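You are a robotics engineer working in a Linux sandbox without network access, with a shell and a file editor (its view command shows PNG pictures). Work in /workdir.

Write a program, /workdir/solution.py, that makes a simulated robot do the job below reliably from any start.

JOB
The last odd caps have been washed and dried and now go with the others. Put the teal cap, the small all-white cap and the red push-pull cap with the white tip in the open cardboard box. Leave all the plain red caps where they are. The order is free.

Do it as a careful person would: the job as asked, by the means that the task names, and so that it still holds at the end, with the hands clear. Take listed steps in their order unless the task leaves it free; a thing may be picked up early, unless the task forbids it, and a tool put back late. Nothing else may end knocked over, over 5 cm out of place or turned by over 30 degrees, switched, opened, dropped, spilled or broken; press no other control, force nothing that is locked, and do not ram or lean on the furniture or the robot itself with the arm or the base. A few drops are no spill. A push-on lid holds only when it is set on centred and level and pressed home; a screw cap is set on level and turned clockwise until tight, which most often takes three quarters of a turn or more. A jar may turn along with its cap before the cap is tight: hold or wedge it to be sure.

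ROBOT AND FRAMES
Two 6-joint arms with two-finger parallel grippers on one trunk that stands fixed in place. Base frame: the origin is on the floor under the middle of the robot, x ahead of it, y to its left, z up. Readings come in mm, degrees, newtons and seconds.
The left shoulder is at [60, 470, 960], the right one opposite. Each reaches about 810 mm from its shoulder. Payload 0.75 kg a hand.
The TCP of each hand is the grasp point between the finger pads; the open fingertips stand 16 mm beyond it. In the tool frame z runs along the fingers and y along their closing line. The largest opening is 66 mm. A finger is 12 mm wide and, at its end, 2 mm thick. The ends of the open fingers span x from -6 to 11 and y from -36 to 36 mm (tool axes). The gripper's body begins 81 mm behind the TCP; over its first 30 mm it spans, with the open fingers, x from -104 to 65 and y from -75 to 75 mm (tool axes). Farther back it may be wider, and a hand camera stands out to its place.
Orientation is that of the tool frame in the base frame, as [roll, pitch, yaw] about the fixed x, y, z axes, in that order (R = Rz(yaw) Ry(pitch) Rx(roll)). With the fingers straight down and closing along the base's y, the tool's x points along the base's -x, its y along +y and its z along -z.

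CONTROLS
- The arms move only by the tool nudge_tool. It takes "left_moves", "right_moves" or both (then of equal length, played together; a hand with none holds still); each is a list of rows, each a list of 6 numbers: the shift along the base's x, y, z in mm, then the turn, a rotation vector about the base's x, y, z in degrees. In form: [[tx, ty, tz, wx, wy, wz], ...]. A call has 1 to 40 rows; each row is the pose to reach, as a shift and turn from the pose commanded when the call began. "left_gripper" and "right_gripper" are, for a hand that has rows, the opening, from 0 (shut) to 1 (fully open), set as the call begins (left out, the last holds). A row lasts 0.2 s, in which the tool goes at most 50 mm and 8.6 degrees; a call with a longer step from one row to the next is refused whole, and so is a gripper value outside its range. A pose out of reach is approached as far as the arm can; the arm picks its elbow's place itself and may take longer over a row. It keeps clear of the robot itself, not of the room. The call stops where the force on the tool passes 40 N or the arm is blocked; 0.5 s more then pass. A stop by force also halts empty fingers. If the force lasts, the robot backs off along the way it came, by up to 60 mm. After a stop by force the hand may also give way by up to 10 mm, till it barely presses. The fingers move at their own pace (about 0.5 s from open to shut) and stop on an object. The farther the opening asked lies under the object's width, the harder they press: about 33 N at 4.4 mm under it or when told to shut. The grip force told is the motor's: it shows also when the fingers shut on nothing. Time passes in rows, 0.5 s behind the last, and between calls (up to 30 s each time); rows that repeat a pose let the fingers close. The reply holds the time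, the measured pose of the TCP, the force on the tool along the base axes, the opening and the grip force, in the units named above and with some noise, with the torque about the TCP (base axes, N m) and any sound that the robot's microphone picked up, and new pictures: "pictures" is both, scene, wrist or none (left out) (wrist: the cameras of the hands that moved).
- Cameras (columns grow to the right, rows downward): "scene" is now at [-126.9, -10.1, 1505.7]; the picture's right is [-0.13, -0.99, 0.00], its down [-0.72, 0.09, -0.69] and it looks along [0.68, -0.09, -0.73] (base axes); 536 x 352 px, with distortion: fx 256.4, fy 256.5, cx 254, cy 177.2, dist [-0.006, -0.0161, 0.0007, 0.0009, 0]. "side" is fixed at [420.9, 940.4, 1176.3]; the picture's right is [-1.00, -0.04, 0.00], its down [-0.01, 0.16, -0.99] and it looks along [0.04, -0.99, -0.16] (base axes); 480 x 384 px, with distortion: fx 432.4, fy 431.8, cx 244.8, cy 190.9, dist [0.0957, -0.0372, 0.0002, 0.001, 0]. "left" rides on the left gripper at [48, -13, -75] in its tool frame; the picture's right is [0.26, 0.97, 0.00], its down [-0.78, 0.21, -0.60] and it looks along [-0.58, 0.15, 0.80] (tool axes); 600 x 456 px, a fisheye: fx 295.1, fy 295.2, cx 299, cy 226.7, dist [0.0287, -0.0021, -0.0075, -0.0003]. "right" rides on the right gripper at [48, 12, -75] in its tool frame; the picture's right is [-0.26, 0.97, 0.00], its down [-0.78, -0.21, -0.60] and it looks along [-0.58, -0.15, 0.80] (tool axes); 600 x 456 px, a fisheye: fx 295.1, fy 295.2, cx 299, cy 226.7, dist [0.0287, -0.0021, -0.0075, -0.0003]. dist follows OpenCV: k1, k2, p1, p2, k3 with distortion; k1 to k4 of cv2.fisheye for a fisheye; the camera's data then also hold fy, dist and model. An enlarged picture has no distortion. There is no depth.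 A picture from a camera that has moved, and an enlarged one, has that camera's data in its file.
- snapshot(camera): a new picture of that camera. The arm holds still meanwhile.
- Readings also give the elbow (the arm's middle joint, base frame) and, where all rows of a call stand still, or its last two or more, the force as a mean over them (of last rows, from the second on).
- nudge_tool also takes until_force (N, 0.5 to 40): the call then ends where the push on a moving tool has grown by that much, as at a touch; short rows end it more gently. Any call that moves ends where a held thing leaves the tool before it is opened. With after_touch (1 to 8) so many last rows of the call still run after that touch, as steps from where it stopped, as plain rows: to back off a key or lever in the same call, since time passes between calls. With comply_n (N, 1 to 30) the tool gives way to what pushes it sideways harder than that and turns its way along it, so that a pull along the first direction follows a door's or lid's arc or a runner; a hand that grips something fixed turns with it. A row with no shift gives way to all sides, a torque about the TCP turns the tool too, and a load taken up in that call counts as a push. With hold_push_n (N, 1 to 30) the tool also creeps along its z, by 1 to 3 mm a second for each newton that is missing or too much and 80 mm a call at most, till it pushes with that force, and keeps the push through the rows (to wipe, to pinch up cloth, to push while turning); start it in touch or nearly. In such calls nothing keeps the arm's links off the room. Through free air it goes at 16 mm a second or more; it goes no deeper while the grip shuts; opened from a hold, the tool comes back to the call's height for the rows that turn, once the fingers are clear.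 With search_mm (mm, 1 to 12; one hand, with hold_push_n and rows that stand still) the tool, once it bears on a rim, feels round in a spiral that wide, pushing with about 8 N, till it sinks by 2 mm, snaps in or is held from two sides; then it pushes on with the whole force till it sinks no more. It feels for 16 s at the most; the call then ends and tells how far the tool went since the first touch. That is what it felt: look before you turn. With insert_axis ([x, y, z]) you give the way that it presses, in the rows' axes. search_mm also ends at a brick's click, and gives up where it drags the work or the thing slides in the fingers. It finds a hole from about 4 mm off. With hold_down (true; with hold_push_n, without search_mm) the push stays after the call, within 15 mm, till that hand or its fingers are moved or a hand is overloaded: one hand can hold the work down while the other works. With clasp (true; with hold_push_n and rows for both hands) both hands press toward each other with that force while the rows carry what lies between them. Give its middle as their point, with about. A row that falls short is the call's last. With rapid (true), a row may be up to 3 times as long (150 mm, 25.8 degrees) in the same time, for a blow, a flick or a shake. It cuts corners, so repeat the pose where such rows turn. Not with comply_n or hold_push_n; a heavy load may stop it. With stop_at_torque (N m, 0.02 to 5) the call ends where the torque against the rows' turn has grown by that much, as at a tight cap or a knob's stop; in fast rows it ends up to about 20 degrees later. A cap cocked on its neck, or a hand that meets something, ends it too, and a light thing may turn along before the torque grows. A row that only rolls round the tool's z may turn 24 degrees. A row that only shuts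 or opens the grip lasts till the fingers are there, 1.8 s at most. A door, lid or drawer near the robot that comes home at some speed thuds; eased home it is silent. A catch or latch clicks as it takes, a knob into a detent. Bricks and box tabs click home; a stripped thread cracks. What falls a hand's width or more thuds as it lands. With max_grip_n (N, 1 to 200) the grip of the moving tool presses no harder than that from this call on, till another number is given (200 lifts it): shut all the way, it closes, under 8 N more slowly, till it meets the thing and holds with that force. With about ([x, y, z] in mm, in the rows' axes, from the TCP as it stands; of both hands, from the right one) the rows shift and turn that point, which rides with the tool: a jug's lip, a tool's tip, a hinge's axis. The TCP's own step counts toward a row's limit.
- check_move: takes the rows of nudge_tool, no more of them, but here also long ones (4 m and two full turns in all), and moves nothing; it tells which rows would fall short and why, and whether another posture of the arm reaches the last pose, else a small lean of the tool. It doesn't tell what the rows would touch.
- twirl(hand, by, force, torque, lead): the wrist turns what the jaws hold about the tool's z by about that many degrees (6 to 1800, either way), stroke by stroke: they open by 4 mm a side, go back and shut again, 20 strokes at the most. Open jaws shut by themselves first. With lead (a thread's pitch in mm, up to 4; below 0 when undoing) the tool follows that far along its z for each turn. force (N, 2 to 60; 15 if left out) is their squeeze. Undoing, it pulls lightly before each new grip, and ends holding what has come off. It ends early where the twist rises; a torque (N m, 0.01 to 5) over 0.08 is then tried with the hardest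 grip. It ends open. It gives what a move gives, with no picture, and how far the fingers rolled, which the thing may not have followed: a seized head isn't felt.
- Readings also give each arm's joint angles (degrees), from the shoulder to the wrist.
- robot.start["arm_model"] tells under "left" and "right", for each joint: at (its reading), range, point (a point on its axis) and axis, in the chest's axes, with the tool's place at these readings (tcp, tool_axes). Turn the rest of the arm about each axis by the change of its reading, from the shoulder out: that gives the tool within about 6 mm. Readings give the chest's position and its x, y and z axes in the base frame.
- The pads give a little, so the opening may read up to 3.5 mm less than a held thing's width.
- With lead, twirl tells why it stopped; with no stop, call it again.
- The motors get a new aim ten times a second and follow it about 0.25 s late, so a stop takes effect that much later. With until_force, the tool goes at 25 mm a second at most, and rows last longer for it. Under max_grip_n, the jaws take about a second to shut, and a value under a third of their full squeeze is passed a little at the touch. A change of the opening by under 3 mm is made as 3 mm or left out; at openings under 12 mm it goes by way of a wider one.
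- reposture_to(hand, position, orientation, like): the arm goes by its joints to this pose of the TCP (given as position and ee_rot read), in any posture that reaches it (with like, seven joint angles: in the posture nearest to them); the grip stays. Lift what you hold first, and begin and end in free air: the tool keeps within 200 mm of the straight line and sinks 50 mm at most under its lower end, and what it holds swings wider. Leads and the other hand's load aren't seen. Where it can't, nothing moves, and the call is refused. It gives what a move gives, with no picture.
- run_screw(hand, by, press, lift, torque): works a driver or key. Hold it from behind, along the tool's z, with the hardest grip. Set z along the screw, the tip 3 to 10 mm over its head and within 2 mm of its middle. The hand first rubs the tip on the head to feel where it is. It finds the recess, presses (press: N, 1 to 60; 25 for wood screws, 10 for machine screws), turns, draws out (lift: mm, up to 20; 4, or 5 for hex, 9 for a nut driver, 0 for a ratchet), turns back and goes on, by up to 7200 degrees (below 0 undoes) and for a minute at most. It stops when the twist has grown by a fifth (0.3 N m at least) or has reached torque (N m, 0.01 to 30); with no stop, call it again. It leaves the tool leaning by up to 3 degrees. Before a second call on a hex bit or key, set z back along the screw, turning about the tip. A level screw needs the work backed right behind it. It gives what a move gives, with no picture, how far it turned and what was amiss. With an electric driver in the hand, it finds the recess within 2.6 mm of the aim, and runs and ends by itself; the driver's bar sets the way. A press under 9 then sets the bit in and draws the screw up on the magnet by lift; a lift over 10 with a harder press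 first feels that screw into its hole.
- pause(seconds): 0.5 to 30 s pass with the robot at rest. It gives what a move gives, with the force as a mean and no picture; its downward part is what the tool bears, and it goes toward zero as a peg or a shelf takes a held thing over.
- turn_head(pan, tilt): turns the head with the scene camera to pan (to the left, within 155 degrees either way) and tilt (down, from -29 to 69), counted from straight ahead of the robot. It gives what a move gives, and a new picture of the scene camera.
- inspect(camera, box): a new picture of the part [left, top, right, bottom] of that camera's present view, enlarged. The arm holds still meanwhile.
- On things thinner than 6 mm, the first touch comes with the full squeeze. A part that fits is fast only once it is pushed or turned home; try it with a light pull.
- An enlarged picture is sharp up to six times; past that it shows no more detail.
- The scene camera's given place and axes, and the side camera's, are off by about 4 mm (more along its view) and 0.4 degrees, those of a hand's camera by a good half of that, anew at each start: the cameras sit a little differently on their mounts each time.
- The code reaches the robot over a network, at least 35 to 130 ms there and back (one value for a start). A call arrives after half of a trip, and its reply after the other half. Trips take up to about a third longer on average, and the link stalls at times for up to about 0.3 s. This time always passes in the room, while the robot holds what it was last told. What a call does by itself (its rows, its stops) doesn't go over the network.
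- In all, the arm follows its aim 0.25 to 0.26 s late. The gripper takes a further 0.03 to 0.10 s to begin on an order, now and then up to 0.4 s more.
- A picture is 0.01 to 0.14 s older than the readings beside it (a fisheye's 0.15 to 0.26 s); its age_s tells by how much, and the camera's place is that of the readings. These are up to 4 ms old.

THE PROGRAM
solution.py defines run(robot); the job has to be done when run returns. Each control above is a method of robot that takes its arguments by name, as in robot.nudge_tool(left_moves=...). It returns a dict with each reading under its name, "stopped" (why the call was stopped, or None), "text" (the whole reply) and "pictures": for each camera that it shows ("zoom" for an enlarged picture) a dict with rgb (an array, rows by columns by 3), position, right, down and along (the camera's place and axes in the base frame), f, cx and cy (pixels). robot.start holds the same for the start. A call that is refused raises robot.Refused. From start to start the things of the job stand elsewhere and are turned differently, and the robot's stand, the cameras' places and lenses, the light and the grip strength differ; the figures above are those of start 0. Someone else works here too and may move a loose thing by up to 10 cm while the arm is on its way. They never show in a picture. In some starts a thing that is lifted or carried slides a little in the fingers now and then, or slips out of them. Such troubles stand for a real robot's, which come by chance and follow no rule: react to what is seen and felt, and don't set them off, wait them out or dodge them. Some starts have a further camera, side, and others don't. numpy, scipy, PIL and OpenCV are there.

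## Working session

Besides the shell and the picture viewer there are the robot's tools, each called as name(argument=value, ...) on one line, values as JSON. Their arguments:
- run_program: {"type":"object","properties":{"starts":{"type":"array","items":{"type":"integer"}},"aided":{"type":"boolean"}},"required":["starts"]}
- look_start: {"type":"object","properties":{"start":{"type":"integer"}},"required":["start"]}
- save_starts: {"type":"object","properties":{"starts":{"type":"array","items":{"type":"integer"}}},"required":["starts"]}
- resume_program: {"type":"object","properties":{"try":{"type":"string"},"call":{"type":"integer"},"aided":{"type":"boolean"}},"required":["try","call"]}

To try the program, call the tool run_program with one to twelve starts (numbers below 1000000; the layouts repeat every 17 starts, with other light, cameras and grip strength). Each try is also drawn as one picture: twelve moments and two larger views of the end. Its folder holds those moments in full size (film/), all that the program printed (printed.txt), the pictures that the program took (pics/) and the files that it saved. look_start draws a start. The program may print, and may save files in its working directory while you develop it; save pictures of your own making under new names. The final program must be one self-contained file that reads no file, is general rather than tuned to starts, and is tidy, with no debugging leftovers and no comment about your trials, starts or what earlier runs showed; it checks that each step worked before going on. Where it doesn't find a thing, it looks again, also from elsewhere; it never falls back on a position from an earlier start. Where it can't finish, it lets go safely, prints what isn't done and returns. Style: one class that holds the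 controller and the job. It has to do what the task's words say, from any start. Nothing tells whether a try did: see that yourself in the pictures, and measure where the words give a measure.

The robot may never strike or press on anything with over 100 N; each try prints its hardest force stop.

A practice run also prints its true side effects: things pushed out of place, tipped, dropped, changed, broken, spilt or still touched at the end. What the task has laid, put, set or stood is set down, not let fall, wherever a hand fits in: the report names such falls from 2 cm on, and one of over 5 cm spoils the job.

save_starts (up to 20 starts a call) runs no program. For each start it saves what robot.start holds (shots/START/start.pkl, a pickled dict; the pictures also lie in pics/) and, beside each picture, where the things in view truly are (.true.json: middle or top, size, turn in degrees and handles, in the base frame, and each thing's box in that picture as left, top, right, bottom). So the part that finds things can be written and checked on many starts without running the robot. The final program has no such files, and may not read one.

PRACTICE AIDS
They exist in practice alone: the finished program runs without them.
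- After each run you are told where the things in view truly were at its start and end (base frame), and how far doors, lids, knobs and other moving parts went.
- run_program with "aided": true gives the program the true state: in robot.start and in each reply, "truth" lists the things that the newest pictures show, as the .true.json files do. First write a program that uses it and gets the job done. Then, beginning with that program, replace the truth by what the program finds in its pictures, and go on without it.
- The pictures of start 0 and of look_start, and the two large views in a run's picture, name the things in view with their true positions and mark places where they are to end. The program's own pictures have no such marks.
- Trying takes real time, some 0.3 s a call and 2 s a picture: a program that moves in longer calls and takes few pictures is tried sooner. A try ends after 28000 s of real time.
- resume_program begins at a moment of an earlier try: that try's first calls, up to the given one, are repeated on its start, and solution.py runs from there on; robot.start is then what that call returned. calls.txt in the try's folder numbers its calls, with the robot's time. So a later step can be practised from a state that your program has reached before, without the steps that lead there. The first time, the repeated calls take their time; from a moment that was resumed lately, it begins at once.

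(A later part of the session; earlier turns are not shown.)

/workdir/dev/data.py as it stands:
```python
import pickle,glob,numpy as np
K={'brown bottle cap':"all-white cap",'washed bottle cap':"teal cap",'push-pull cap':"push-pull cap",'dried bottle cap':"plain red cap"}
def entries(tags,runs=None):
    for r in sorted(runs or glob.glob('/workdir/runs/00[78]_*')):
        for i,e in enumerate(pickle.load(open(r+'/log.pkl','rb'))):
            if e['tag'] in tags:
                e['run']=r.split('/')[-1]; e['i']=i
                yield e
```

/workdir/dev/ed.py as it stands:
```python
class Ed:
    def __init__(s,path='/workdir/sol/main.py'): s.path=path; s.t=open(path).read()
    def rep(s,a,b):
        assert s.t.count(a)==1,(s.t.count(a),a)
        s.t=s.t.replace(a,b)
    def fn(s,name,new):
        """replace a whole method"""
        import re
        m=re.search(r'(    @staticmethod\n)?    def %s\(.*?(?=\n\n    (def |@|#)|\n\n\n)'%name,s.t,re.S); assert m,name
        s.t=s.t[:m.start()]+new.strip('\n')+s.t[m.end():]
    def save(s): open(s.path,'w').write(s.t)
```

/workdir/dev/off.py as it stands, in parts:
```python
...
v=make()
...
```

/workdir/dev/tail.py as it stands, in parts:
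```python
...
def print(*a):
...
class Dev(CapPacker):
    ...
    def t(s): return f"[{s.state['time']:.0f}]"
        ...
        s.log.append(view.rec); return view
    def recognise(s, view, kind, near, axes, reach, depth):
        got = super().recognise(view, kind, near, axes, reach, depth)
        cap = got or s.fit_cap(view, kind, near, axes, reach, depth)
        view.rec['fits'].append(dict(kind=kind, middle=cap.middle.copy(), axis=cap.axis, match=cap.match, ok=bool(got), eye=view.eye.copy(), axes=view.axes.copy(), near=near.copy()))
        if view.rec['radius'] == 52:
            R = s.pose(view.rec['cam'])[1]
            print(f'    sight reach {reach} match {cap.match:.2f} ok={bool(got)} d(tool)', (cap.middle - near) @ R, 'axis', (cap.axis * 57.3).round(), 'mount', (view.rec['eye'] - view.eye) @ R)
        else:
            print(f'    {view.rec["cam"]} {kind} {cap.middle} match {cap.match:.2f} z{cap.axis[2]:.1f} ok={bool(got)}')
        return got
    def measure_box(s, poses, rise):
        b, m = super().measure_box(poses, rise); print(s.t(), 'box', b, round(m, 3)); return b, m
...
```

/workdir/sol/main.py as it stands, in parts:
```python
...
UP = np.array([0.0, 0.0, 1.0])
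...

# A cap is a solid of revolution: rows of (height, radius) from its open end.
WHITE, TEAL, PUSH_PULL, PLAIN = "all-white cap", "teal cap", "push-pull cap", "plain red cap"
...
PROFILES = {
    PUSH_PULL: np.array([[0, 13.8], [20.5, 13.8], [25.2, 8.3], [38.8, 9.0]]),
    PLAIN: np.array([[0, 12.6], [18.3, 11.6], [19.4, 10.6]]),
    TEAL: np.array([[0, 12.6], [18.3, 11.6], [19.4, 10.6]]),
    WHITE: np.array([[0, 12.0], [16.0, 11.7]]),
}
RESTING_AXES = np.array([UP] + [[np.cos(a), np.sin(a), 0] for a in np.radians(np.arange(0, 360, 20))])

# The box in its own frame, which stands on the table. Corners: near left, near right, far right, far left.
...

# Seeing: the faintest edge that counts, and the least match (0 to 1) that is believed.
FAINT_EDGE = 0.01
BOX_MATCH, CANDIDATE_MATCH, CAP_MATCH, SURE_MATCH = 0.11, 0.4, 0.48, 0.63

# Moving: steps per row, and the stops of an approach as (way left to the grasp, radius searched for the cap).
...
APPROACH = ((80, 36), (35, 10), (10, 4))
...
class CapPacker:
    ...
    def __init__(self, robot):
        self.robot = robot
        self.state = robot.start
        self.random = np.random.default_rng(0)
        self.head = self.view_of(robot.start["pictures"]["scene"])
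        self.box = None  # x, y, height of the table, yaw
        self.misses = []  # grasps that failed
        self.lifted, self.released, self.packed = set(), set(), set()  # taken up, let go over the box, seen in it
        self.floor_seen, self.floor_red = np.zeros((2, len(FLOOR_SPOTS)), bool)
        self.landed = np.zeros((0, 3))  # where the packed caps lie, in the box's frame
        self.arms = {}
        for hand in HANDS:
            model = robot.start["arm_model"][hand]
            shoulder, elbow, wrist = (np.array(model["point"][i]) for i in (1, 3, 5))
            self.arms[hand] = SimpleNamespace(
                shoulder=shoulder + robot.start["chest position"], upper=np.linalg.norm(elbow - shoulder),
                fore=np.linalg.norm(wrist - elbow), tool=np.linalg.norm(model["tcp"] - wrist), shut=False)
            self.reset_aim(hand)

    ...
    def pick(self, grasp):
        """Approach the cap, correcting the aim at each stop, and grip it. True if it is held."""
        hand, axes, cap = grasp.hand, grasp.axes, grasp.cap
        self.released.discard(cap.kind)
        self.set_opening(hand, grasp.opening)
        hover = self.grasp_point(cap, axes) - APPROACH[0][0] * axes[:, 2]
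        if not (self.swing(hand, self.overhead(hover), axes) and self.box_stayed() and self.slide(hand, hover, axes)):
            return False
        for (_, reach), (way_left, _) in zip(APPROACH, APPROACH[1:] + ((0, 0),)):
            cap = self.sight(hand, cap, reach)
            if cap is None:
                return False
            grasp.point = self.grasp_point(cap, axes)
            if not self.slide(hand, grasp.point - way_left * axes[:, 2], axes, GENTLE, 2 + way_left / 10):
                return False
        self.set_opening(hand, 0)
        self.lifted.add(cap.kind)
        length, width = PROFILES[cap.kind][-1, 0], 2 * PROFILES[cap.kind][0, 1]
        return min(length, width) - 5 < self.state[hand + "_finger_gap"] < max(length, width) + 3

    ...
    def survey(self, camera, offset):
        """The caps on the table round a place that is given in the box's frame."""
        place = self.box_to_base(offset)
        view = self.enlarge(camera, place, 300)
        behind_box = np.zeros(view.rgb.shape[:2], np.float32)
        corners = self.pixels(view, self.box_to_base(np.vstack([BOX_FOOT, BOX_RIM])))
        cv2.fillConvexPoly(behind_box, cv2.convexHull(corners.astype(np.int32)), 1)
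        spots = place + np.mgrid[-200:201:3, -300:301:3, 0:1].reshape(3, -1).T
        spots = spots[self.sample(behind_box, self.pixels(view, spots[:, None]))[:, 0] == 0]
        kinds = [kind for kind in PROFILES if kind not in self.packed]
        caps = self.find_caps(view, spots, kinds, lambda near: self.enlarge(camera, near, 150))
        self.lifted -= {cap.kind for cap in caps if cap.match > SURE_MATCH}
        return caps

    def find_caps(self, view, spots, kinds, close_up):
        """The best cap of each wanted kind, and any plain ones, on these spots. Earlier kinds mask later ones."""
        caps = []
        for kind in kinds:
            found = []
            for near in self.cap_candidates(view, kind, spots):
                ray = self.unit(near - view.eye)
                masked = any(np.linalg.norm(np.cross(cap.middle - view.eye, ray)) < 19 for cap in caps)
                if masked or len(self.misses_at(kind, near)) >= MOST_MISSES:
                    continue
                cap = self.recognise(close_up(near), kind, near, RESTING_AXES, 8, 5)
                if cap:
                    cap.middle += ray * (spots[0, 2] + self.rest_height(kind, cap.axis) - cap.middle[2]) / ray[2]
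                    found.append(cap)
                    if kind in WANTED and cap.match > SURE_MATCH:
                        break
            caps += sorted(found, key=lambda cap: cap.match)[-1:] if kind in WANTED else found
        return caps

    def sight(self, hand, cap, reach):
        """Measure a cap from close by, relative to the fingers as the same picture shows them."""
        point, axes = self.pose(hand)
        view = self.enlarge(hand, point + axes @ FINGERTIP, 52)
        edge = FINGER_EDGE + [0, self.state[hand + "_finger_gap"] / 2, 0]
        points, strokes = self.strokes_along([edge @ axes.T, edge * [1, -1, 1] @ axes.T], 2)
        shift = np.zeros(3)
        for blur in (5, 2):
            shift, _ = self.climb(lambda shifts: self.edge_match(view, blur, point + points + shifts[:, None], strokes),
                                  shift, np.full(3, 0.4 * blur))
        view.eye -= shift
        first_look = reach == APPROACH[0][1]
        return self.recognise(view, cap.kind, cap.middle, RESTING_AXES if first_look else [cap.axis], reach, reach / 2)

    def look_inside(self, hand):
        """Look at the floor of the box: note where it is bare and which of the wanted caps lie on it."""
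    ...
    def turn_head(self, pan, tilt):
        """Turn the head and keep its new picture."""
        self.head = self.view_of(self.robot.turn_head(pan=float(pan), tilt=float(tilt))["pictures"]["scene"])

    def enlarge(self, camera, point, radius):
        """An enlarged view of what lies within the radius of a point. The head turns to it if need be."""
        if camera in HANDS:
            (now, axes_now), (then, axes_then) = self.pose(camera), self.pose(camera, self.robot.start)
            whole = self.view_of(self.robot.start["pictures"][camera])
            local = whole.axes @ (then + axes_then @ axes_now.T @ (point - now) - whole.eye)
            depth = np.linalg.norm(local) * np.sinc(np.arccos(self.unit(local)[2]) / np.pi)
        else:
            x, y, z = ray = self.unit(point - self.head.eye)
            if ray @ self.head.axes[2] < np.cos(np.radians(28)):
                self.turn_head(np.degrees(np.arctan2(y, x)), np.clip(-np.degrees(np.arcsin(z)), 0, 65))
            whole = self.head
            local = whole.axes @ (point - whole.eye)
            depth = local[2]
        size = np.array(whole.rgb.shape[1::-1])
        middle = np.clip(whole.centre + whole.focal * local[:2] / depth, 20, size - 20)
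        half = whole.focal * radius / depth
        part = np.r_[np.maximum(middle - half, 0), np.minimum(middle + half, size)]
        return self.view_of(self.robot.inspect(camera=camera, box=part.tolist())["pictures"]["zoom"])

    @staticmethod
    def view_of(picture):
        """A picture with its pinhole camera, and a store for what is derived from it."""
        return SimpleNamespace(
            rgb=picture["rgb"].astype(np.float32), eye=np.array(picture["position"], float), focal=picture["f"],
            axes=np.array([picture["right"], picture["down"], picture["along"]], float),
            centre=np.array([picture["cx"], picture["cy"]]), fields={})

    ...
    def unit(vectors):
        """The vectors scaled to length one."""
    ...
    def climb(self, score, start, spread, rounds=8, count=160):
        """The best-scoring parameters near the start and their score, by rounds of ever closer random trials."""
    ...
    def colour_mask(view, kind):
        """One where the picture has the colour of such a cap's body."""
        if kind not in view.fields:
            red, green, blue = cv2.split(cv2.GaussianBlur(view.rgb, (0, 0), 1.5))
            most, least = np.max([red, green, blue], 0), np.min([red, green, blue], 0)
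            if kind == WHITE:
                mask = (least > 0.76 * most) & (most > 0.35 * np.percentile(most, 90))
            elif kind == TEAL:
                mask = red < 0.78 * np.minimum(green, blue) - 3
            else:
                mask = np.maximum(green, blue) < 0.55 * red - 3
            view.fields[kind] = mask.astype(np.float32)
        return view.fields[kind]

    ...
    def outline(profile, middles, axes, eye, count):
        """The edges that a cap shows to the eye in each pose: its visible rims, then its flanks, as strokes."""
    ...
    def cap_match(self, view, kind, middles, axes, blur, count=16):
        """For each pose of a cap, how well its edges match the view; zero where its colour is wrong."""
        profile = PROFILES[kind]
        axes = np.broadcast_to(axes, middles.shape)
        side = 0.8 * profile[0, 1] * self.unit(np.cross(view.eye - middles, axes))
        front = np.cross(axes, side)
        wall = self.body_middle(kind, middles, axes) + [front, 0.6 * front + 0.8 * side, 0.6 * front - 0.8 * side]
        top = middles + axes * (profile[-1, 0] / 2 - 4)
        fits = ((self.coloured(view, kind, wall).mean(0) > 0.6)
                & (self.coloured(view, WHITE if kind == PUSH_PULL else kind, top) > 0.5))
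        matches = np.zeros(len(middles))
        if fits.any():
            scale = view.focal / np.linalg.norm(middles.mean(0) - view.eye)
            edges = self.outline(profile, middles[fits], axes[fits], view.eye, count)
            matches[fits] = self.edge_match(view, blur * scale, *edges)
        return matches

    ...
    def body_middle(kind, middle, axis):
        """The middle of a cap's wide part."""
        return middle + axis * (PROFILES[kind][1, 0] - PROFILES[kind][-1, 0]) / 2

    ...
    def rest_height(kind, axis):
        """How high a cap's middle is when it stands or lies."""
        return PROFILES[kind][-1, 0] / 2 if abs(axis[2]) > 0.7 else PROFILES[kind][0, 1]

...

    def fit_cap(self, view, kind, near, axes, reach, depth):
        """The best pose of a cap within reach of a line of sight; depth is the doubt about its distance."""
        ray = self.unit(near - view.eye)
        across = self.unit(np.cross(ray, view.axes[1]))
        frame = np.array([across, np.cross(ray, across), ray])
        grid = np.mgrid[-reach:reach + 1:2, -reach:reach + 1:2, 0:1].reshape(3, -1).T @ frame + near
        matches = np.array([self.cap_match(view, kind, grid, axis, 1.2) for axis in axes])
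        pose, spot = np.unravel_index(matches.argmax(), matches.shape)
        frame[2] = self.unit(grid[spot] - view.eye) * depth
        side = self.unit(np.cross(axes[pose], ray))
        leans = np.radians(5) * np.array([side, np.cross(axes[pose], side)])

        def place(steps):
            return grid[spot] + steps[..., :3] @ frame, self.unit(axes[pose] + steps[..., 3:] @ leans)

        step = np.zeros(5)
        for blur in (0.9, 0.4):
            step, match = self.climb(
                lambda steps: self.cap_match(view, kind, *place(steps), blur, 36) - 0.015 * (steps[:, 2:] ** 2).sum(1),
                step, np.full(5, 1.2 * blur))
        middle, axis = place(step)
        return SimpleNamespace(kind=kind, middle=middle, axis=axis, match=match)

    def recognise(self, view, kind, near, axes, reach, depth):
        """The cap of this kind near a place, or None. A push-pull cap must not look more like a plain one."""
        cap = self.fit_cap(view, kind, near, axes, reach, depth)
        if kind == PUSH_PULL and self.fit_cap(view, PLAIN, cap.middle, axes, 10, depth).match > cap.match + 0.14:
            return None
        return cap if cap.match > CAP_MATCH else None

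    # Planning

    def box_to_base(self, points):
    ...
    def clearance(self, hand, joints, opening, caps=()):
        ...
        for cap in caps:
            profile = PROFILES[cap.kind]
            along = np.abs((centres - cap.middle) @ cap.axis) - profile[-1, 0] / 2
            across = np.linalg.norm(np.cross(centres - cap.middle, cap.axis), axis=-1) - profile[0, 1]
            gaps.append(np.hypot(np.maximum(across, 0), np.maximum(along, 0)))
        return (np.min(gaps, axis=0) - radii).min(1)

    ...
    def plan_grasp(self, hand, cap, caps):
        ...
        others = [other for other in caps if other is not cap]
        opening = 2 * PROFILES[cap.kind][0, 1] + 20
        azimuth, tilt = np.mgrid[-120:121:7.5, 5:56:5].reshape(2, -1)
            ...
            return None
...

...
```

View /workdir/dev/show.png

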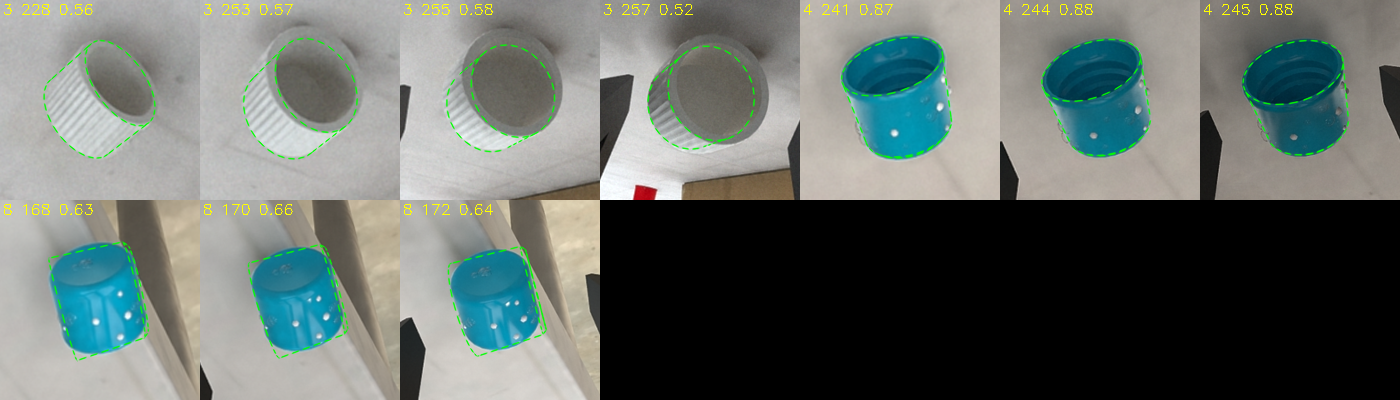

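```bash
cd /workdir/dev; cp ../sol/main.py main_v1.py; grep -n "PROFILES\|profile\[" ../sol/main.py; cat > e1.py <<'EOF'
from ed import Ed
e=Ed()
e.rep('''# A cap is a solid of revolution: rows of (height, radius) from its open end.''','''# A cap is a solid of revolution: rows of (height, radius), from the inner edge of its open end to its top.''')
e.rep('''    PUSH_PULL: np.array([[0, 13.8], [20.5, 13.8], [25.2, 8.3], [38.8, 9.0]]),
    PLAIN: np.array([[0, 12.6], [18.3, 11.6], [19.4, 10.6]]),
    TEAL: np.array([[0, 12.6], [18.3, 11.6], [19.4, 10.6]]),
    WHITE: np.array([[0, 12.0], [16.0, 11.7]]),
}
RESTING_AXES = np.array([UP] + [[np.cos(a), np.sin(a), 0] for a in np.radians(np.arange(0, 360, 20))])
''','''    PUSH_PULL: np.array([[0.1, 12.4], [0, 13.8], [20.5, 13.8], [25.2, 8.3], [38.8, 9.0]]),
    PLAIN: np.array([[0.1, 11.3], [0, 12.6], [18.3, 11.6], [19.4, 10.6]]),
    TEAL: np.array([[0.1, 11.3], [0, 12.6], [18.3, 11.6], [19.4, 10.6]]),
    WHITE: np.array([[0.1, 9.8], [0, 12.0], [16.0, 11.7]]),
}
LENGTH = {kind: profile[-1, 0] for kind, profile in PROFILES.items()}
RADIUS = {kind: profile[1, 1] for kind, profile in PROFILES.items()}
RESTING_AXES = np.array([UP, *([np.cos(a), np.sin(a), 0] for a in np.radians(np.arange(0, 360, 20))), -UP])
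''')
e.rep("length, width = PROFILES[cap.kind][-1, 0], 2 * PROFILES[cap.kind][0, 1]","length, width = LENGTH[cap.kind], 2 * RADIUS[cap.kind]")
e.rep('''        profile = PROFILES[kind]
        axes = np.broadcast_to(axes, middles.shape)
        side = 0.8 * profile[0, 1] * self''','''        axes = np.broadcast_to(axes, middles.shape)
        side = 0.8 * RADIUS[kind] * self''')
e.rep("top = middles + axes * (profile[-1, 0] / 2 - 4)","top = middles + axes * (LENGTH[kind] / 2 - 4)")
e.rep("edges = self.outline(profile, middles[fits]","edges = self.outline(PROFILES[kind], middles[fits]")
e.rep("return middle + axis * (PROFILES[kind][1, 0] - PROFILES[kind][-1, 0]) / 2","return middle + axis * (PROFILES[kind][2, 0] - LENGTH[kind]) / 2")
e.rep("return PROFILES[kind][-1, 0] / 2 if abs(axis[2]) > 0.7 else PROFILES[kind][0, 1]","return LENGTH[kind] / 2 if abs(axis[2]) > 0.7 else RADIUS[kind]")
e.rep('''            profile = PROFILES[cap.kind]
            along = np.abs((centres - cap.middle) @ cap.axis) - profile[-1, 0] / 2
            across = np.linalg.norm(np.cross(centres - cap.middle, cap.axis), axis=-1) - profile[0, 1]
''','''            along = np.abs((centres - cap.middle) @ cap.axis) - LENGTH[cap.kind] / 2
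            across = np.linalg.norm(np.cross(centres - cap.middle, cap.axis), axis=-1) - RADIUS[cap.kind]
''')
e.rep("opening = 2 * PROFILES[cap.kind][0, 1] + 20","opening = 2 * RADIUS[cap.kind] + 20")
e.fn('fit_cap','''
    def fit_cap(self, view, kind, near, axes, reach, depth):
        """The best pose of a cap within reach of a line of sight. Several unlike axes are each given their chance."""
        ray = self.unit(near - view.eye)
        across = self.unit(np.cross(ray, view.axes[1]))
        plane = np.array([across, np.cross(ray, across)])
        grid = near + np.mgrid[-reach:reach + 1:2, -reach:reach + 1:2].reshape(2, -1).T @ plane
        matches = np.array([self.cap_match(view, kind, grid, axis, 1.2) for axis in axes])
        fits, least = [], 0.6 * matches.max()
        while not fits or (len(fits) < 4 and matches.max() > max(least, 0)):
            pose, spot = np.unravel_index(matches.argmax(), matches.shape)
            shifts = np.vstack([plane, depth * self.unit(grid[spot] - view.eye)])
            fits.append(self.refine_cap(view, kind, grid[spot], axes[pose], shifts))
            matches[np.dot(axes, axes[pose]) > 0.7] = 0
        return max(fits, key=lambda cap: cap.match)

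    def refine_cap(self, view, kind, middle, axis, shifts):
        """Shift and lean a cap till it fits best. The last of the shifts is the doubt about its distance."""
        side = self.unit(np.cross(axis, shifts[2]))
        leans = np.radians(5) * np.array([side, np.cross(axis, side)])

        def place(steps):
            return middle + steps[..., :3] @ shifts, self.unit(axis + steps[..., 3:] @ leans)

        step = np.zeros(5)
        for blur in (0.9, 0.4):
            step, match = self.climb(
                lambda steps: self.cap_match(view, kind, *place(steps), blur, 36) - 0.015 * (steps[:, 2:] ** 2).sum(1),
                step, np.full(5, 1.2 * blur))
        middle, axis = place(step)
        return SimpleNamespace(kind=kind, middle=middle, axis=axis, match=match)
''')
e.save()
EOF
python e1.py; cat > t24.py <<'EOF'
# refit all logged fits with the present fitter
from off import *
import glob,collections
runs=sorted(r for a in sys.argv[1:] for r in glob.glob(f'/workdir/runs/{a}'))
D=collections.defaultdict(list); t0=time.time(); n=0
for r in runs:
  for rec in pickle.load(open(r+'/log.pkl','rb')):
    for f in rec['fits']:
        view=SimpleNamespace(rgb=rec['rgb'].astype(np.float32),eye=f['eye'],axes=f['axes'],focal=rec['focal'],centre=rec['centre'],fields={})
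        if rec['radius']==52:
            d=np.linalg.norm(f['near']-view.eye); stage=36 if d>150 else 10 if d>115 else 4
            if stage!=36: continue
            c=v.fit_cap(view,f['kind'],f['near'],RESTING_AXES,36,18); tag='hover'
        elif rec['cam']=='scene':
            c=v.fit_cap(view,f['kind'],f['near'],RESTING_AXES,8,5); tag='survey'
        else:
            c=v.fit_cap(view,f['kind'],f['near'],RESTING_AXES,8,5); tag='inbox'
        n+=1
        D[tag,f['kind'],f['ok']].append([f['match'],c.match])
        if tag!='inbox' and f['ok'] and (c.axis@f['axis']<.9 or np.linalg.norm(c.middle-f['middle'])>6 or abs(c.match-f['match'])>.05):
            print(r[14:],round(rec['state']['time']),tag,f['kind'],round(f['match'],2),f['axis'],'->',round(c.match,2),c.axis,c.middle-f['middle'])
for k in sorted(D): print(k,len(D[k]),np.percentile(D[k],[0,10,50,90,100],axis=0).T.round(2).tolist())
print((time.time()-t0)/n)
EOF
(python t24.py '011_start[345]' > o1.txt & python t24.py '011_start[78]' 011_start11 010_start13 010_start6 > o2.txt; wait); cat o1.txt o2.txt
```

```text
19:PROFILES = {
183:        length, width = PROFILES[cap.kind][-1, 0], 2 * PROFILES[cap.kind][0, 1]
254:        kinds = [kind for kind in PROFILES if kind not in self.packed]
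473:        heights, radii = profile[:, 0] - profile[-1, 0] / 2, profile[:, 1]
500:        profile = PROFILES[kind]
502:        side = 0.8 * profile[0, 1] * self.unit(np.cross(view.eye - middles, axes))
505:        top = middles + axes * (profile[-1, 0] / 2 - 4)
518:        return middle + axis * (PROFILES[kind][1, 0] - PROFILES[kind][-1, 0]) / 2
523:        return PROFILES[kind][-1, 0] / 2 if abs(axis[2]) > 0.7 else PROFILES[kind][0, 1]
601:            profile = PROFILES[cap.kind]
602:            along = np.abs((centres - cap.middle) @ cap.axis) - profile[-1, 0] / 2
603:            across = np.linalg.norm(np.cross(centres - cap.middle, cap.axis), axis=-1) - profile[0, 1]
626:        opening = 2 * PROFILES[cap.kind][0, 1] + 20
011_start3 100 survey all-white cap 0.52 [-0.2  1.  -0. ] -> 0.59 [-0.2  1.  -0.1] [ 0.  -0.2  0.1]
011_start3 100 survey all-white cap 0.52 [-0.2  1.  -0. ] -> 0.6 [ 0.3 -1.  -0. ] [ 0.3 -0.1 -0.2]
011_start3 143 survey all-white cap 0.49 [-0.2  1.  -0.1] -> 0.57 [-0.2  1.  -0. ] [1.2 0.  1.8]
011_start3 143 survey all-white cap 0.52 [ 0.2 -1.  -0. ] -> 0.6 [ 0.2 -1.  -0. ] [ 0.1 -0.1 -0.2]
011_start3 193 survey all-white cap 0.52 [-0.2  1.  -0. ] -> 0.58 [-0.2  1.  -0. ] [ 0.3 -0.  -0.3]
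011_start3 216 survey all-white cap 0.49 [-0.2  1.  -0.1] -> 0.58 [ 0.3 -1.  -0. ] [-5.9 -0.6 -5.3]
011_start3 216 survey all-white cap 0.52 [-0.2  1.   0. ] -> 0.6 [ 0.3 -1.  -0. ] [-0.3 -0.5  0.4]
011_start3 239 survey all-white cap 0.48 [-0.2  1.  -0. ] -> 0.6 [ 0.3 -1.  -0. ] [-8.6 -1.5 -7.3]
011_start3 239 survey all-white cap 0.5 [-0.2  1.   0. ] -> 0.57 [-0.2  1.   0. ] [ 0.3  0.3 -0.2]
011_start3 239 survey all-white cap 0.55 [ 0.2 -1.   0. ] -> 0.62 [ 0.3 -1.  -0. ] [ 0.3  0.4 -0.6]
011_start5 34 hover all-white cap 0.63 [ 0. -0.  1.] -> 0.63 [-0.  0.  1.] [ 4.7 -0.1 -3.8]
('hover', 'all-white cap', False) 1 [[0.31, 0.31, 0.31, 0.31, 0.31], [0.47, 0.47, 0.47, 0.47, 0.47]]
('hover', 'all-white cap', True) 7 [[0.56, 0.57, 0.63, 0.66, 0.68], [0.57, 0.57, 0.63, 0.65, 0.66]]
('hover', 'push-pull cap', True) 6 [[0.73, 0.73, 0.76, 0.77, 0.78], [0.72, 0.73, 0.76, 0.77, 0.78]]
('hover', 'teal cap', True) 5 [[0.85, 0.85, 0.86, 0.88, 0.89], [0.85, 0.85, 0.86, 0.88, 0.89]]
('inbox', 'all-white cap', True) 9 [[0.72, 0.75, 0.87, 0.89, 0.89], [0.73, 0.77, 0.87, 0.89, 0.89]]
('inbox', 'plain red cap', True) 1 [[0.9, 0.9, 0.9, 0.9, 0.9], [0.9, 0.9, 0.9, 0.9, 0.9]]
('inbox', 'push-pull cap', False) 2 [[0.33, 0.34, 0.35, 0.37, 0.37], [0.37, 0.37, 0.38, 0.39, 0.39]]
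('inbox', 'push-pull cap', True) 8 [[0.63, 0.63, 0.65, 0.68, 0.71], [0.63, 0.63, 0.66, 0.68, 0.69]]
('inbox', 'teal cap', True) 2 [[0.8, 0.8, 0.83, 0.85, 0.86], [0.8, 0.81, 0.84, 0.87, 0.87]]
('survey', 'all-white cap', False) 7 [[0.32, 0.39, 0.45, 0.48, 0.48], [0.51, 0.51, 0.54, 0.56, 0.56]]
('survey', 'all-white cap', True) 18 [[0.48, 0.49, 0.54, 0.71, 0.72], [0.57, 0.58, 0.6, 0.71, 0.72]]
('survey', 'plain red cap', True) 21 [[0.85, 0.86, 0.87, 0.9, 0.9], [0.85, 0.86, 0.87, 0.9, 0.9]]
('survey', 'push-pull cap', True) 12 [[0.74, 0.74, 0.75, 0.75, 0.76], [0.74, 0.74, 0.75, 0.75, 0.76]]
('survey', 'teal cap', True) 13 [[0.81, 0.85, 0.86, 0.88, 0.88], [0.8, 0.85, 0.86, 0.88, 0.88]]
0.3398299791983196
010_start13 158 survey plain red cap 0.81 [ 0.9 -0.4  0. ] -> 0.87 [ 0. -0.  1.] [-0.2 -0.2  0.6]
011_start8 18 survey all-white cap 0.59 [ 0.2 -1.  -0. ] -> 0.64 [-0.2  1.   0. ] [ 0.3 -0.1 -0.5]
011_start8 18 survey all-white cap 0.52 [-0.2  1.  -0. ] -> 0.61 [ 0.3 -1.  -0. ] [-8.  -0.9 -7. ]
011_start8 153 survey teal cap 0.83 [0.2 1.  0. ] -> 0.83 [-0.2 -1.  -0.1] [-0.1 -0.4  0.1]
011_start8 168 hover teal cap 0.63 [-0.9  0.3 -0.1] -> 0.76 [-0.3 -1.  -0.1] [  5.1   9.7 -16.9]
('hover', 'all-white cap', True) 8 [[0.61, 0.62, 0.65, 0.71, 0.71], [0.61, 0.62, 0.65, 0.71, 0.71]]
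('hover', 'push-pull cap', True) 8 [[0.7, 0.71, 0.8, 0.87, 0.87], [0.7, 0.71, 0.8, 0.87, 0.87]]
('hover', 'teal cap', True) 10 [[0.63, 0.81, 0.86, 0.88, 0.88], [0.76, 0.82, 0.86, 0.88, 0.88]]
('inbox', 'all-white cap', False) 12 [[0.38, 0.39, 0.41, 0.43, 0.47], [0.43, 0.44, 0.49, 0.51, 0.54]]
('inbox', 'all-white cap', True) 17 [[0.54, 0.63, 0.87, 0.89, 0.89], [0.55, 0.65, 0.87, 0.89, 0.89]]
('inbox', 'push-pull cap', False) 28 [[0.3, 0.36, 0.42, 0.51, 0.56], [0.38, 0.38, 0.45, 0.53, 0.6]]
('inbox', 'push-pull cap', True) 7 [[0.63, 0.64, 0.72, 0.76, 0.77], [0.63, 0.65, 0.7, 0.76, 0.76]]
('inbox', 'teal cap', True) 10 [[0.53, 0.56, 0.81, 0.87, 0.87], [0.57, 0.64, 0.82, 0.89, 0.9]]
('survey', 'all-white cap', False) 1 [[0.47, 0.47, 0.47, 0.47, 0.47], [0.56, 0.56, 0.56, 0.56, 0.56]]
('survey', 'all-white cap', True) 14 [[0.52, 0.6, 0.7, 0.72, 0.72], [0.61, 0.63, 0.69, 0.72, 0.72]]
('survey', 'plain red cap', True) 28 [[0.81, 0.86, 0.87, 0.88, 0.88], [0.86, 0.86, 0.87, 0.88, 0.88]]
('survey', 'push-pull cap', False) 4 [[0.41, 0.42, 0.44, 0.45, 0.45], [0.49, 0.49, 0.49, 0.49, 0.49]]
('survey', 'push-pull cap', True) 20 [[0.71, 0.72, 0.75, 0.76, 0.77], [0.71, 0.72, 0.75, 0.76, 0.77]]
('survey', 'teal cap', True) 22 [[0.83, 0.83, 0.86, 0.87, 0.88], [0.83, 0.83, 0.86, 0.87, 0.88]]
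0.3304764190048137
```

```bash
cd /workdir/dev; cat > e2.py <<'EOF'
from ed import Ed
e=Ed()
e.rep('''rows of (height, radius), from the inner edge of its open end to its top.''','''rows of (height, radius) from its open end.''')
e.rep("[[0.1, 12.4], [0, 13.8]","[[0, 13.8]")
e.t=e.t.replace("[[0.1, 11.3], [0, 12.6]","[[0, 12.6]")
e.rep("[[0.1, 9.8], [0, 12.0]","[[0, 12.0]")
e.rep("RADIUS = {kind: profile[1, 1]","RADIUS = {kind: profile[0, 1]")
e.rep("(PROFILES[kind][2, 0] - LENGTH[kind])","(PROFILES[kind][1, 0] - LENGTH[kind])")
e.rep("RESTING_AXES = np.array([UP, *([np.cos(a), np.sin(a), 0] for a in np.radians(np.arange(0, 360, 20))), -UP])",
      "RESTING_AXES = np.array([UP] + [[np.cos(a), np.sin(a), 0] for a in np.radians(np.arange(0, 360, 20))])")
e.save()
EOF
python e2.py; cat >> t22.py <<'EOF'
print(np.array(sorted(T))[:8])
EOF
python t22.py | tail -8; cat t18.py; ls ../shots | wc -l; head -20 ../runs/011_start8/full.txt
```

```text
[[0.53 0.53 0.59]
 [0.77 0.86 0.73]
 [0.78 0.87 0.72]
 [0.78 0.87 0.72]
 [0.78 0.87 0.71]
 [0.78 0.87 0.71]
 [0.79 0.88 0.71]
 [0.8  0.8  0.73]]
from off import *
import collections
res=collections.defaultdict(list)
for e in entries(['insidez','strip','scenecap']):
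    if e['run']=='008_start14': continue
    v=make(); view=v.view_of(e['pic']); v.box=tbox(e['truth']); t=time.time()
    allt={K[t_['name']]:np.array(t_['centre'],float) for t_ in e['truth'] if t_['name'] in K}
    if e['tag']=='insidez':
        shifts = np.mgrid[-50:51:5, -50:51:5, 0:1, -6:7:3].reshape(4, -1).T
        seen, _ = v.fit_border(view, np.maximum(v.brownness(view), 0.22), FLOOR_EDGE, v.box + shifts, 0)
        turn = Rotation.from_euler("z", seen[3], degrees=True).as_matrix()
        view.eye, view.axes = (view.eye - seen[:3]) @ turn, view.axes @ turn
        truth={k:p-v.box[:3] for k,p in allt.items() if v.outside_walls(p-v.box[:3])<0}
        caps=v.find_caps(view,FLOOR_SPOTS,WANTED,lambda n:view)
    elif e['tag']=='strip':
        truth={k:p for k,p in allt.items() if v.outside_walls(p-v.box[:3])>0}
        v.enlarge=lambda *a:view; v.survey('scene',v.box_to_base([-170,-40,0])); caps=v.caps
    else:
        truth={k:p for k,p in allt.items() if v.outside_walls(p-v.box[:3])>0}
        caps=v.find_caps(view,np.mgrid[-150:150:3,-150:150:3,0:1].reshape(3,-1).T+e['at']*[1,1,0]+[0,0,720],PROFILES,lambda n:view)
        truth={k:p for k,p in truth.items() if np.all(np.abs(v.pixels(view,p)-[268,175])<[250,160])}
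    for c in caps:
        ok=c.kind in truth and np.linalg.norm((c.middle-truth[c.kind])[:2])<16
        if c.kind==PLAIN and c.kind not in truth: ok=np.linalg.norm((c.middle-v.box[:3])[:2]-[-121,-275])<16
        res[e['tag'],c.kind,ok].append(round(c.match,2))
        if not ok: print('FALSE',e['run'],e['i'],e['tag'],c.kind,c.middle,round(c.match,2),truth)
    for k in truth:
        if not any(c.kind==k for c in caps): print('MISS',e['run'],e['i'],e['tag'],k,truth[k])
    res['time',e['tag'],True].append(round(time.time()-t,1))
for k in sorted(res): print(k,len(res[k]),np.percentile(res[k],[0,10,50,100]).round(2).tolist())
17
[4] box [602.    7.7 725.2   0.2] 0.169
[4] look inside left
    packed set()
[18] box [601.9   7.6 725.2   0.1] 0.173
    scene push-pull cap [ 457.4 -123.1  745.1] match 0.75 z1.0 ok=True
    scene plain red cap [ 483.6 -269.8  734.7] match 0.87 z1.0 ok=True
    scene teal cap [384.  -93.9 734.4] match 0.86 z1.0 ok=True
    scene all-white cap [429.2  90.3 733.3] match 0.63 z1.0 ok=True
    scene all-white cap [324.9 135.2 737.4] match 0.59 z-0.0 ok=True
    scene all-white cap [533.9 154.7 738.8] match 0.52 z-0.0 ok=True
    scene all-white cap [237.  116.1 736.1] match 0.47 z0.0 ok=False
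[18] PICK all-white cap [429.2  90.3 733.2] left (0, 30) 17.9
[31] box [601.9   7.7 725.2   0.2] 0.149
    sight reach 36 match 0.63 ok=True d(tool) [-1.7  1.1  5.7] axis [ 1. -3. 57.] mount [ 4.2  0.4 -5.7]
    sight reach 10 match 0.63 ok=True d(tool) [ 0.6 -1.5 -0. ] axis [ 1. -4. 57.] mount [ 4.1  0.4 -5.1]
    sight reach 4 match 0.65 ok=True d(tool) [-1.3  0.5  1.5] axis [-1. -1. 57.] mount [ 4.2  0.2 -4.1]
[42]   picked True gap 22.9 err [ 0.3 -0.1 -0.8] F [-7.3  9.2  5.9]
[49]   failed on purpose: slip at 85 all-white cap
[49]   delivered False [-182.4   80.1  128.1] (-1, 30) None
[59] box [602.    7.7 725.2   0.1] 0.173
```

```bash
cd /workdir/dev; cat > e3.py <<'EOF'
from ed import Ed
e=Ed()
e.rep('''# Seeing: the faintest edge that counts, and the least match (0 to 1) that is believed.
FAINT_EDGE = 0.01
BOX_MATCH, CANDIDATE_MATCH, CAP_MATCH, SURE_MATCH = 0.11, 0.4, 0.48, 0.63
''','''# Seeing: the faintest edge that counts, how dim white may look against a picture's bright parts (a hand shades
# what its camera sees), and the least matches (0 to 1) that are believed.
FAINT_EDGE = 0.01
DIMMEST_WHITE = {"scene": 0.65, "left": 0.35, "right": 0.35}
BOX_MATCH, CANDIDATE_MATCH, EXPECTED_MATCH, CAP_MATCH, SURE_MATCH = 0.11, 0.4, 0.43, 0.48, 0.63
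''')
e.rep('''self.head = self.view_of(robot.start["pictures"]["scene"])''','''self.head = self.view_of("scene", robot.start["pictures"]["scene"])''')
e.rep('''        self.head = self.view_of(self.robot.turn_head(pan=float(pan), tilt=float(tilt))["pictures"]["scene"])''',
'''        self.head = self.view_of("scene", self.robot.turn_head(pan=float(pan), tilt=float(tilt))["pictures"]["scene"])''')
e.rep('''whole = self.view_of(self.robot.start["pictures"][camera])''','''whole = self.view_of(camera, self.robot.start["pictures"][camera])''')
e.rep('''return self.view_of(self.robot.inspect(''','''return self.view_of(camera, self.robot.inspect(''')
e.rep('''    def view_of(picture):''','''    def view_of(camera, picture):''')
e.rep('''centre=np.array([picture["cx"], picture["cy"]]), fields={})''','''centre=np.array([picture["cx"], picture["cy"]]), camera=camera, fields={})''')
e.rep("(most > 0.35 * np.percentile(most, 90))","(most > DIMMEST_WHITE[view.camera] * np.percentile(most, 90))")
e.rep('''                cap = self.recognise(close_up(near), kind, near, RESTING_AXES, 8, 5)
                if cap:
''','''                cap = self.recognise(close_up(near), kind, near, RESTING_AXES, 8, 5)
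                if cap.match > CAP_MATCH:
''')
e.rep('''        """Measure a cap from close by, relative to the fingers as the same picture shows them."""''',
'''        """Measure a cap from close by, relative to the fingers as the same picture shows them. None if it is gone."""''')
e.rep('''        first_look = reach == APPROACH[0][1]
        return self.recognise(view, cap.kind, cap.middle, RESTING_AXES if first_look else [cap.axis], reach, reach / 2)
''','''        first_look = reach == APPROACH[0][1]
        cap = self.recognise(view, cap.kind, cap.middle, RESTING_AXES if first_look else [cap.axis], reach, reach / 2)
        return cap if cap.match > (CAP_MATCH if first_look else EXPECTED_MATCH) else None
''')
e.fn('recognise','''
    def recognise(self, view, kind, near, axes, reach, depth):
        """The best fit of such a cap near a place. A push-pull cap does not match if a plain one fits much better."""
        cap = self.fit_cap(view, kind, near, axes, reach, depth)
        if kind == PUSH_PULL and self.fit_cap(view, PLAIN, cap.middle, axes, 10, depth).match > cap.match + 0.14:
            cap.match = 0.0
        return cap
''')
e.save()
t=Ed('/workdir/dev/tail.py')
t.rep('''        got = super().recognise(view, kind, near, axes, reach, depth)
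        cap = got or s.fit_cap(view, kind, near, axes, reach, depth)
''','''        cap = super().recognise(view, kind, near, axes, reach, depth); got = cap.match > CAP_MATCH
''')
t.rep("        return got\n","        return cap\n")
t.save()
for f in ('t24.py','t21.py','t22.py'):
    s=open(f).read().replace("fields={})","fields={},camera=rec['cam'])"); open(f,'w').write(s)
EOF
python e3.py; (python t24.py '011_start[345]' > o1.txt & python t24.py '011_start[78]' 011_start11 010_start13 010_start6 > o2.txt; wait); cat o1.txt o2.txt
```

```text
011_start3 100 survey all-white cap 0.52 [-0.2  1.  -0. ] -> 0.0 [0. 0. 1.] [-3.9 -5.9 -4.7]
011_start3 100 survey all-white cap 0.52 [-0.2  1.  -0. ] -> 0.0 [0. 0. 1.] [-10.   -9.5 -10.9]
011_start3 143 survey all-white cap 0.49 [-0.2  1.  -0.1] -> 0.0 [0. 0. 1.] [-3.3 -5.8 -3.3]
011_start3 143 survey all-white cap 0.52 [ 0.2 -1.  -0. ] -> 0.27 [ 0.2 -1.   0. ] [-9.  -1.3 -8.9]
011_start3 193 survey all-white cap 0.52 [-0.2  1.  -0. ] -> 0.0 [0. 0. 1.] [-3.9 -5.6 -4.6]
011_start3 216 survey all-white cap 0.49 [-0.2  1.  -0.1] -> 0.0 [0. 0. 1.] [-4.8 -6.1 -5.5]
011_start3 216 survey all-white cap 0.52 [-0.2  1.   0. ] -> 0.0 [0. 0. 1.] [-7.4 -8.8 -6.9]
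011_start3 228 hover all-white cap 0.56 [ 0.1  1.  -0. ] -> 0.59 [-0.  -1.   0.1] [-0.5  0.7  1.1]
011_start3 239 survey all-white cap 0.48 [-0.2  1.  -0. ] -> 0.0 [0. 0. 1.] [-4.2 -5.9 -4.5]
011_start3 239 survey all-white cap 0.5 [-0.2  1.   0. ] -> 0.14 [ 0.8 -0.6 -0. ] [-0.7 -6.7 -0.9]
011_start3 239 survey all-white cap 0.55 [ 0.2 -1.   0. ] -> 0.0 [0. 0. 1.] [-8.  -8.2 -8.5]
011_start3 239 survey all-white cap 0.6 [-0.1 -1.  -0. ] -> 0.62 [-0.1  1.   0.1] [-0.3  1.1  0.6]
011_start4 231 survey teal cap 0.81 [ 0.3  1.  -0. ] -> 0.81 [-0.3 -1.   0. ] [ 0.1 -1.3 -0.7]
('hover', 'all-white cap', False) 1 [[0.31, 0.31, 0.31, 0.31, 0.31], [0.39, 0.39, 0.39, 0.39, 0.39]]
('hover', 'all-white cap', True) 7 [[0.56, 0.57, 0.63, 0.66, 0.68], [0.57, 0.58, 0.63, 0.66, 0.68]]
('hover', 'push-pull cap', True) 6 [[0.73, 0.73, 0.76, 0.77, 0.78], [0.72, 0.73, 0.76, 0.77, 0.78]]
('hover', 'teal cap', True) 5 [[0.85, 0.85, 0.86, 0.88, 0.89], [0.84, 0.85, 0.86, 0.88, 0.89]]
('inbox', 'all-white cap', True) 9 [[0.72, 0.75, 0.87, 0.89, 0.89], [0.72, 0.75, 0.87, 0.89, 0.89]]
('inbox', 'plain red cap', True) 1 [[0.9, 0.9, 0.9, 0.9, 0.9], [0.9, 0.9, 0.9, 0.9, 0.9]]
('inbox', 'push-pull cap', False) 2 [[0.33, 0.34, 0.35, 0.37, 0.37], [0.33, 0.34, 0.35, 0.37, 0.37]]
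('inbox', 'push-pull cap', True) 8 [[0.63, 0.63, 0.65, 0.68, 0.71], [0.63, 0.63, 0.65, 0.68, 0.71]]
('inbox', 'teal cap', True) 2 [[0.8, 0.8, 0.83, 0.85, 0.86], [0.8, 0.81, 0.83, 0.85, 0.86]]
('survey', 'all-white cap', False) 7 [[0.32, 0.39, 0.45, 0.48, 0.48], [0.0, 0.0, 0.11, 0.26, 0.39]]
('survey', 'all-white cap', True) 18 [[0.48, 0.49, 0.54, 0.71, 0.72], [0.0, 0.0, 0.21, 0.71, 0.72]]
('survey', 'plain red cap', True) 21 [[0.85, 0.86, 0.87, 0.9, 0.9], [0.85, 0.86, 0.87, 0.9, 0.9]]
('survey', 'push-pull cap', True) 12 [[0.74, 0.74, 0.75, 0.75, 0.76], [0.74, 0.74, 0.75, 0.75, 0.76]]
('survey', 'teal cap', True) 13 [[0.81, 0.85, 0.86, 0.88, 0.88], [0.81, 0.85, 0.86, 0.88, 0.88]]
0.24930273847920553
010_start13 158 survey plain red cap 0.81 [ 0.9 -0.4  0. ] -> 0.87 [ 0. -0.  1.] [-0.2 -0.2  0.6]
011_start8 18 survey all-white cap 0.59 [ 0.2 -1.  -0. ] -> 0.22 [ 0.2  1.  -0. ] [-0.3  8.2  0.7]
011_start8 18 survey all-white cap 0.52 [-0.2  1.  -0. ] -> 0.0 [0. 0. 1.] [-6.2 -7.2 -7. ]
011_start8 153 survey teal cap 0.83 [0.2 1.  0. ] -> 0.83 [-0.2 -1.  -0. ] [-0.5 -0.9  0.2]
011_start8 168 hover teal cap 0.63 [-0.9  0.3 -0.1] -> 0.76 [-0.3 -1.  -0.1] [  5.1   9.7 -17. ]
('hover', 'all-white cap', True) 8 [[0.61, 0.62, 0.65, 0.71, 0.71], [0.61, 0.62, 0.65, 0.71, 0.71]]
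('hover', 'push-pull cap', True) 8 [[0.7, 0.71, 0.8, 0.87, 0.87], [0.7, 0.71, 0.8, 0.87, 0.87]]
('hover', 'teal cap', True) 10 [[0.63, 0.81, 0.86, 0.88, 0.88], [0.76, 0.82, 0.86, 0.88, 0.88]]
('inbox', 'all-white cap', False) 12 [[0.38, 0.39, 0.41, 0.43, 0.47], [0.38, 0.39, 0.41, 0.43, 0.46]]
('inbox', 'all-white cap', True) 17 [[0.54, 0.63, 0.87, 0.89, 0.89], [0.55, 0.63, 0.87, 0.89, 0.89]]
('inbox', 'push-pull cap', False) 28 [[0.3, 0.36, 0.42, 0.51, 0.56], [0.3, 0.36, 0.43, 0.51, 0.56]]
('inbox', 'push-pull cap', True) 7 [[0.63, 0.64, 0.72, 0.76, 0.77], [0.63, 0.64, 0.72, 0.76, 0.77]]
('inbox', 'teal cap', True) 10 [[0.53, 0.56, 0.81, 0.87, 0.87], [0.57, 0.64, 0.81, 0.87, 0.87]]
('survey', 'all-white cap', False) 1 [[0.47, 0.47, 0.47, 0.47, 0.47], [0.38, 0.38, 0.38, 0.38, 0.38]]
('survey', 'all-white cap', True) 14 [[0.52, 0.6, 0.7, 0.72, 0.72], [0.0, 0.34, 0.7, 0.72, 0.72]]
('survey', 'plain red cap', True) 28 [[0.81, 0.86, 0.87, 0.88, 0.88], [0.86, 0.86, 0.87, 0.88, 0.88]]
('survey', 'push-pull cap', False) 4 [[0.41, 0.42, 0.44, 0.45, 0.45], [0.44, 0.44, 0.45, 0.45, 0.45]]
('survey', 'push-pull cap', True) 20 [[0.71, 0.72, 0.75, 0.76, 0.77], [0.71, 0.72, 0.75, 0.76, 0.77]]
('survey', 'teal cap', True) 22 [[0.83, 0.83, 0.86, 0.87, 0.88], [0.83, 0.83, 0.86, 0.87, 0.88]]
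0.2696043574620807
```

save_starts(starts=[900,901,902,903,904,905,906,907,908,909,910,911,912,913,914,915,916,917,918,919])

```text
shots/900: start.pkl, pics/000_scene.true.json, pics/000_right.true.json, pics/000_left.true.json, pics/000_side.true.json
shots/901: start.pkl, pics/000_scene.true.json, pics/000_right.true.json, pics/000_left.true.json, pics/000_side.true.json
shots/902: start.pkl, pics/000_scene.true.json, pics/000_right.true.json, pics/000_left.true.json, pics/000_side.true.json
shots/903: start.pkl, pics/000_scene.true.json, pics/000_right.true.json, pics/000_left.true.json, pics/000_side.true.json
shots/904: start.pkl, pics/000_scene.true.json, pics/000_right.true.json, pics/000_left.true.json, pics/000_side.true.json
shots/905: start.pkl, pics/000_scene.true.json, pics/000_right.true.json, pics/000_left.true.json, pics/000_side.true.json
shots/906: start.pkl, pics/000_scene.true.json, pics/000_right.true.json, pics/000_left.true.json, pics/000_side.true.json
shots/907: start.pkl, pics/000_scene.true.json, pics/000_right.true.json, pics/000_left.true.json, pics/000_side.true.json
shots/908: start.pkl, pics/000_scene.true.json, pics/000_right.true.json, pics/000_left.true.json, pics/000_side.true.json
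shots/909: start.pkl, pics/000_scene.true.json, pics/000_right.true.json, pics/000_left.true.json, pics/000_side.true.json
shots/910: start.pkl, pics/000_scene.true.json, pics/000_right.true.json, pics/000_left.true.json, pics/000_side.true.json
shots/911: start.pkl, pics/000_scene.true.json, pics/000_right.true.json, pics/000_left.true.json, pics/000_side.true.json
shots/912: start.pkl, pics/000_scene.true.json, pics/000_right.true.json, pics/000_left.true.json, pics/000_side.true.json
shots/913: start.pkl, pics/000_scene.true.json, pics/000_right.true.json, pics/000_left.true.json, pics/000_side.true.json
shots/914: start.pkl, pics/000_scene.true.json, pics/000_right.true.json, pics/000_left.true.json, pics/000_side.true.json
shots/915: start.pkl, pics/000_scene.true.json, pics/000_right.true.json, pics/000_left.true.json, pics/000_side.true.json
shots/916: start.pkl, pics/000_scene.true.json, pics/000_right.true.json, pics/000_left.true.json, pics/000_side.true.json
shots/917: start.pkl, pics/000_scene.true.json, pics/000_right.true.json, pics/000_left.true.json, pics/000_side.true.json
shots/918: start.pkl, pics/000_scene.true.json, pics/000_right.true.json, pics/000_left.true.json, pics/000_side.true.json
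shots/919: start.pkl, pics/000_scene.true.json, pics/000_right.true.json, pics/000_left.true.json, pics/000_side.true.json
```

save_starts(starts=[920,921,922,923,924,925,926,927,928,929,930,931,932,933,934,935,936,937,938,939])

```text
shots/920: start.pkl, pics/000_scene.true.json, pics/000_right.true.json, pics/000_left.true.json, pics/000_side.true.json
shots/921: start.pkl, pics/000_scene.true.json, pics/000_right.true.json, pics/000_left.true.json, pics/000_side.true.json
shots/922: start.pkl, pics/000_scene.true.json, pics/000_right.true.json, pics/000_left.true.json, pics/000_side.true.json
shots/923: start.pkl, pics/000_scene.true.json, pics/000_right.true.json, pics/000_left.true.json, pics/000_side.true.json
shots/924: start.pkl, pics/000_scene.true.json, pics/000_right.true.json, pics/000_left.true.json, pics/000_side.true.json
shots/925: start.pkl, pics/000_scene.true.json, pics/000_right.true.json, pics/000_left.true.json, pics/000_side.true.json
shots/926: start.pkl, pics/000_scene.true.json, pics/000_right.true.json, pics/000_left.true.json, pics/000_side.true.json
shots/927: start.pkl, pics/000_scene.true.json, pics/000_right.true.json, pics/000_left.true.json, pics/000_side.true.json
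shots/928: start.pkl, pics/000_scene.true.json, pics/000_right.true.json, pics/000_left.true.json, pics/000_side.true.json
shots/929: start.pkl, pics/000_scene.true.json, pics/000_right.true.json, pics/000_left.true.json, pics/000_side.true.json
shots/930: start.pkl, pics/000_scene.true.json, pics/000_right.true.json, pics/000_left.true.json, pics/000_side.true.json
shots/931: start.pkl, pics/000_scene.true.json, pics/000_right.true.json, pics/000_left.true.json, pics/000_side.true.json
shots/932: start.pkl, pics/000_scene.true.json, pics/000_right.true.json, pics/000_left.true.json, pics/000_side.true.json
shots/933: start.pkl, pics/000_scene.true.json, pics/000_right.true.json, pics/000_left.true.json, pics/000_side.true.json
shots/934: start.pkl, pics/000_scene.true.json, pics/000_right.true.json, pics/000_left.true.json, pics/000_side.true.json
shots/935: start.pkl, pics/000_scene.true.json, pics/000_right.true.json, pics/000_left.true.json, pics/000_side.true.json
shots/936: start.pkl, pics/000_scene.true.json, pics/000_right.true.json, pics/000_left.true.json, pics/000_side.true.json
shots/937: start.pkl, pics/000_scene.true.json, pics/000_right.true.json, pics/000_left.true.json, pics/000_side.true.json
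shots/938: start.pkl, pics/000_scene.true.json, pics/000_right.true.json, pics/000_left.true.json, pics/000_side.true.json
shots/939: start.pkl, pics/000_scene.true.json, pics/000_right.true.json, pics/000_left.true.json, pics/000_side.true.json
```

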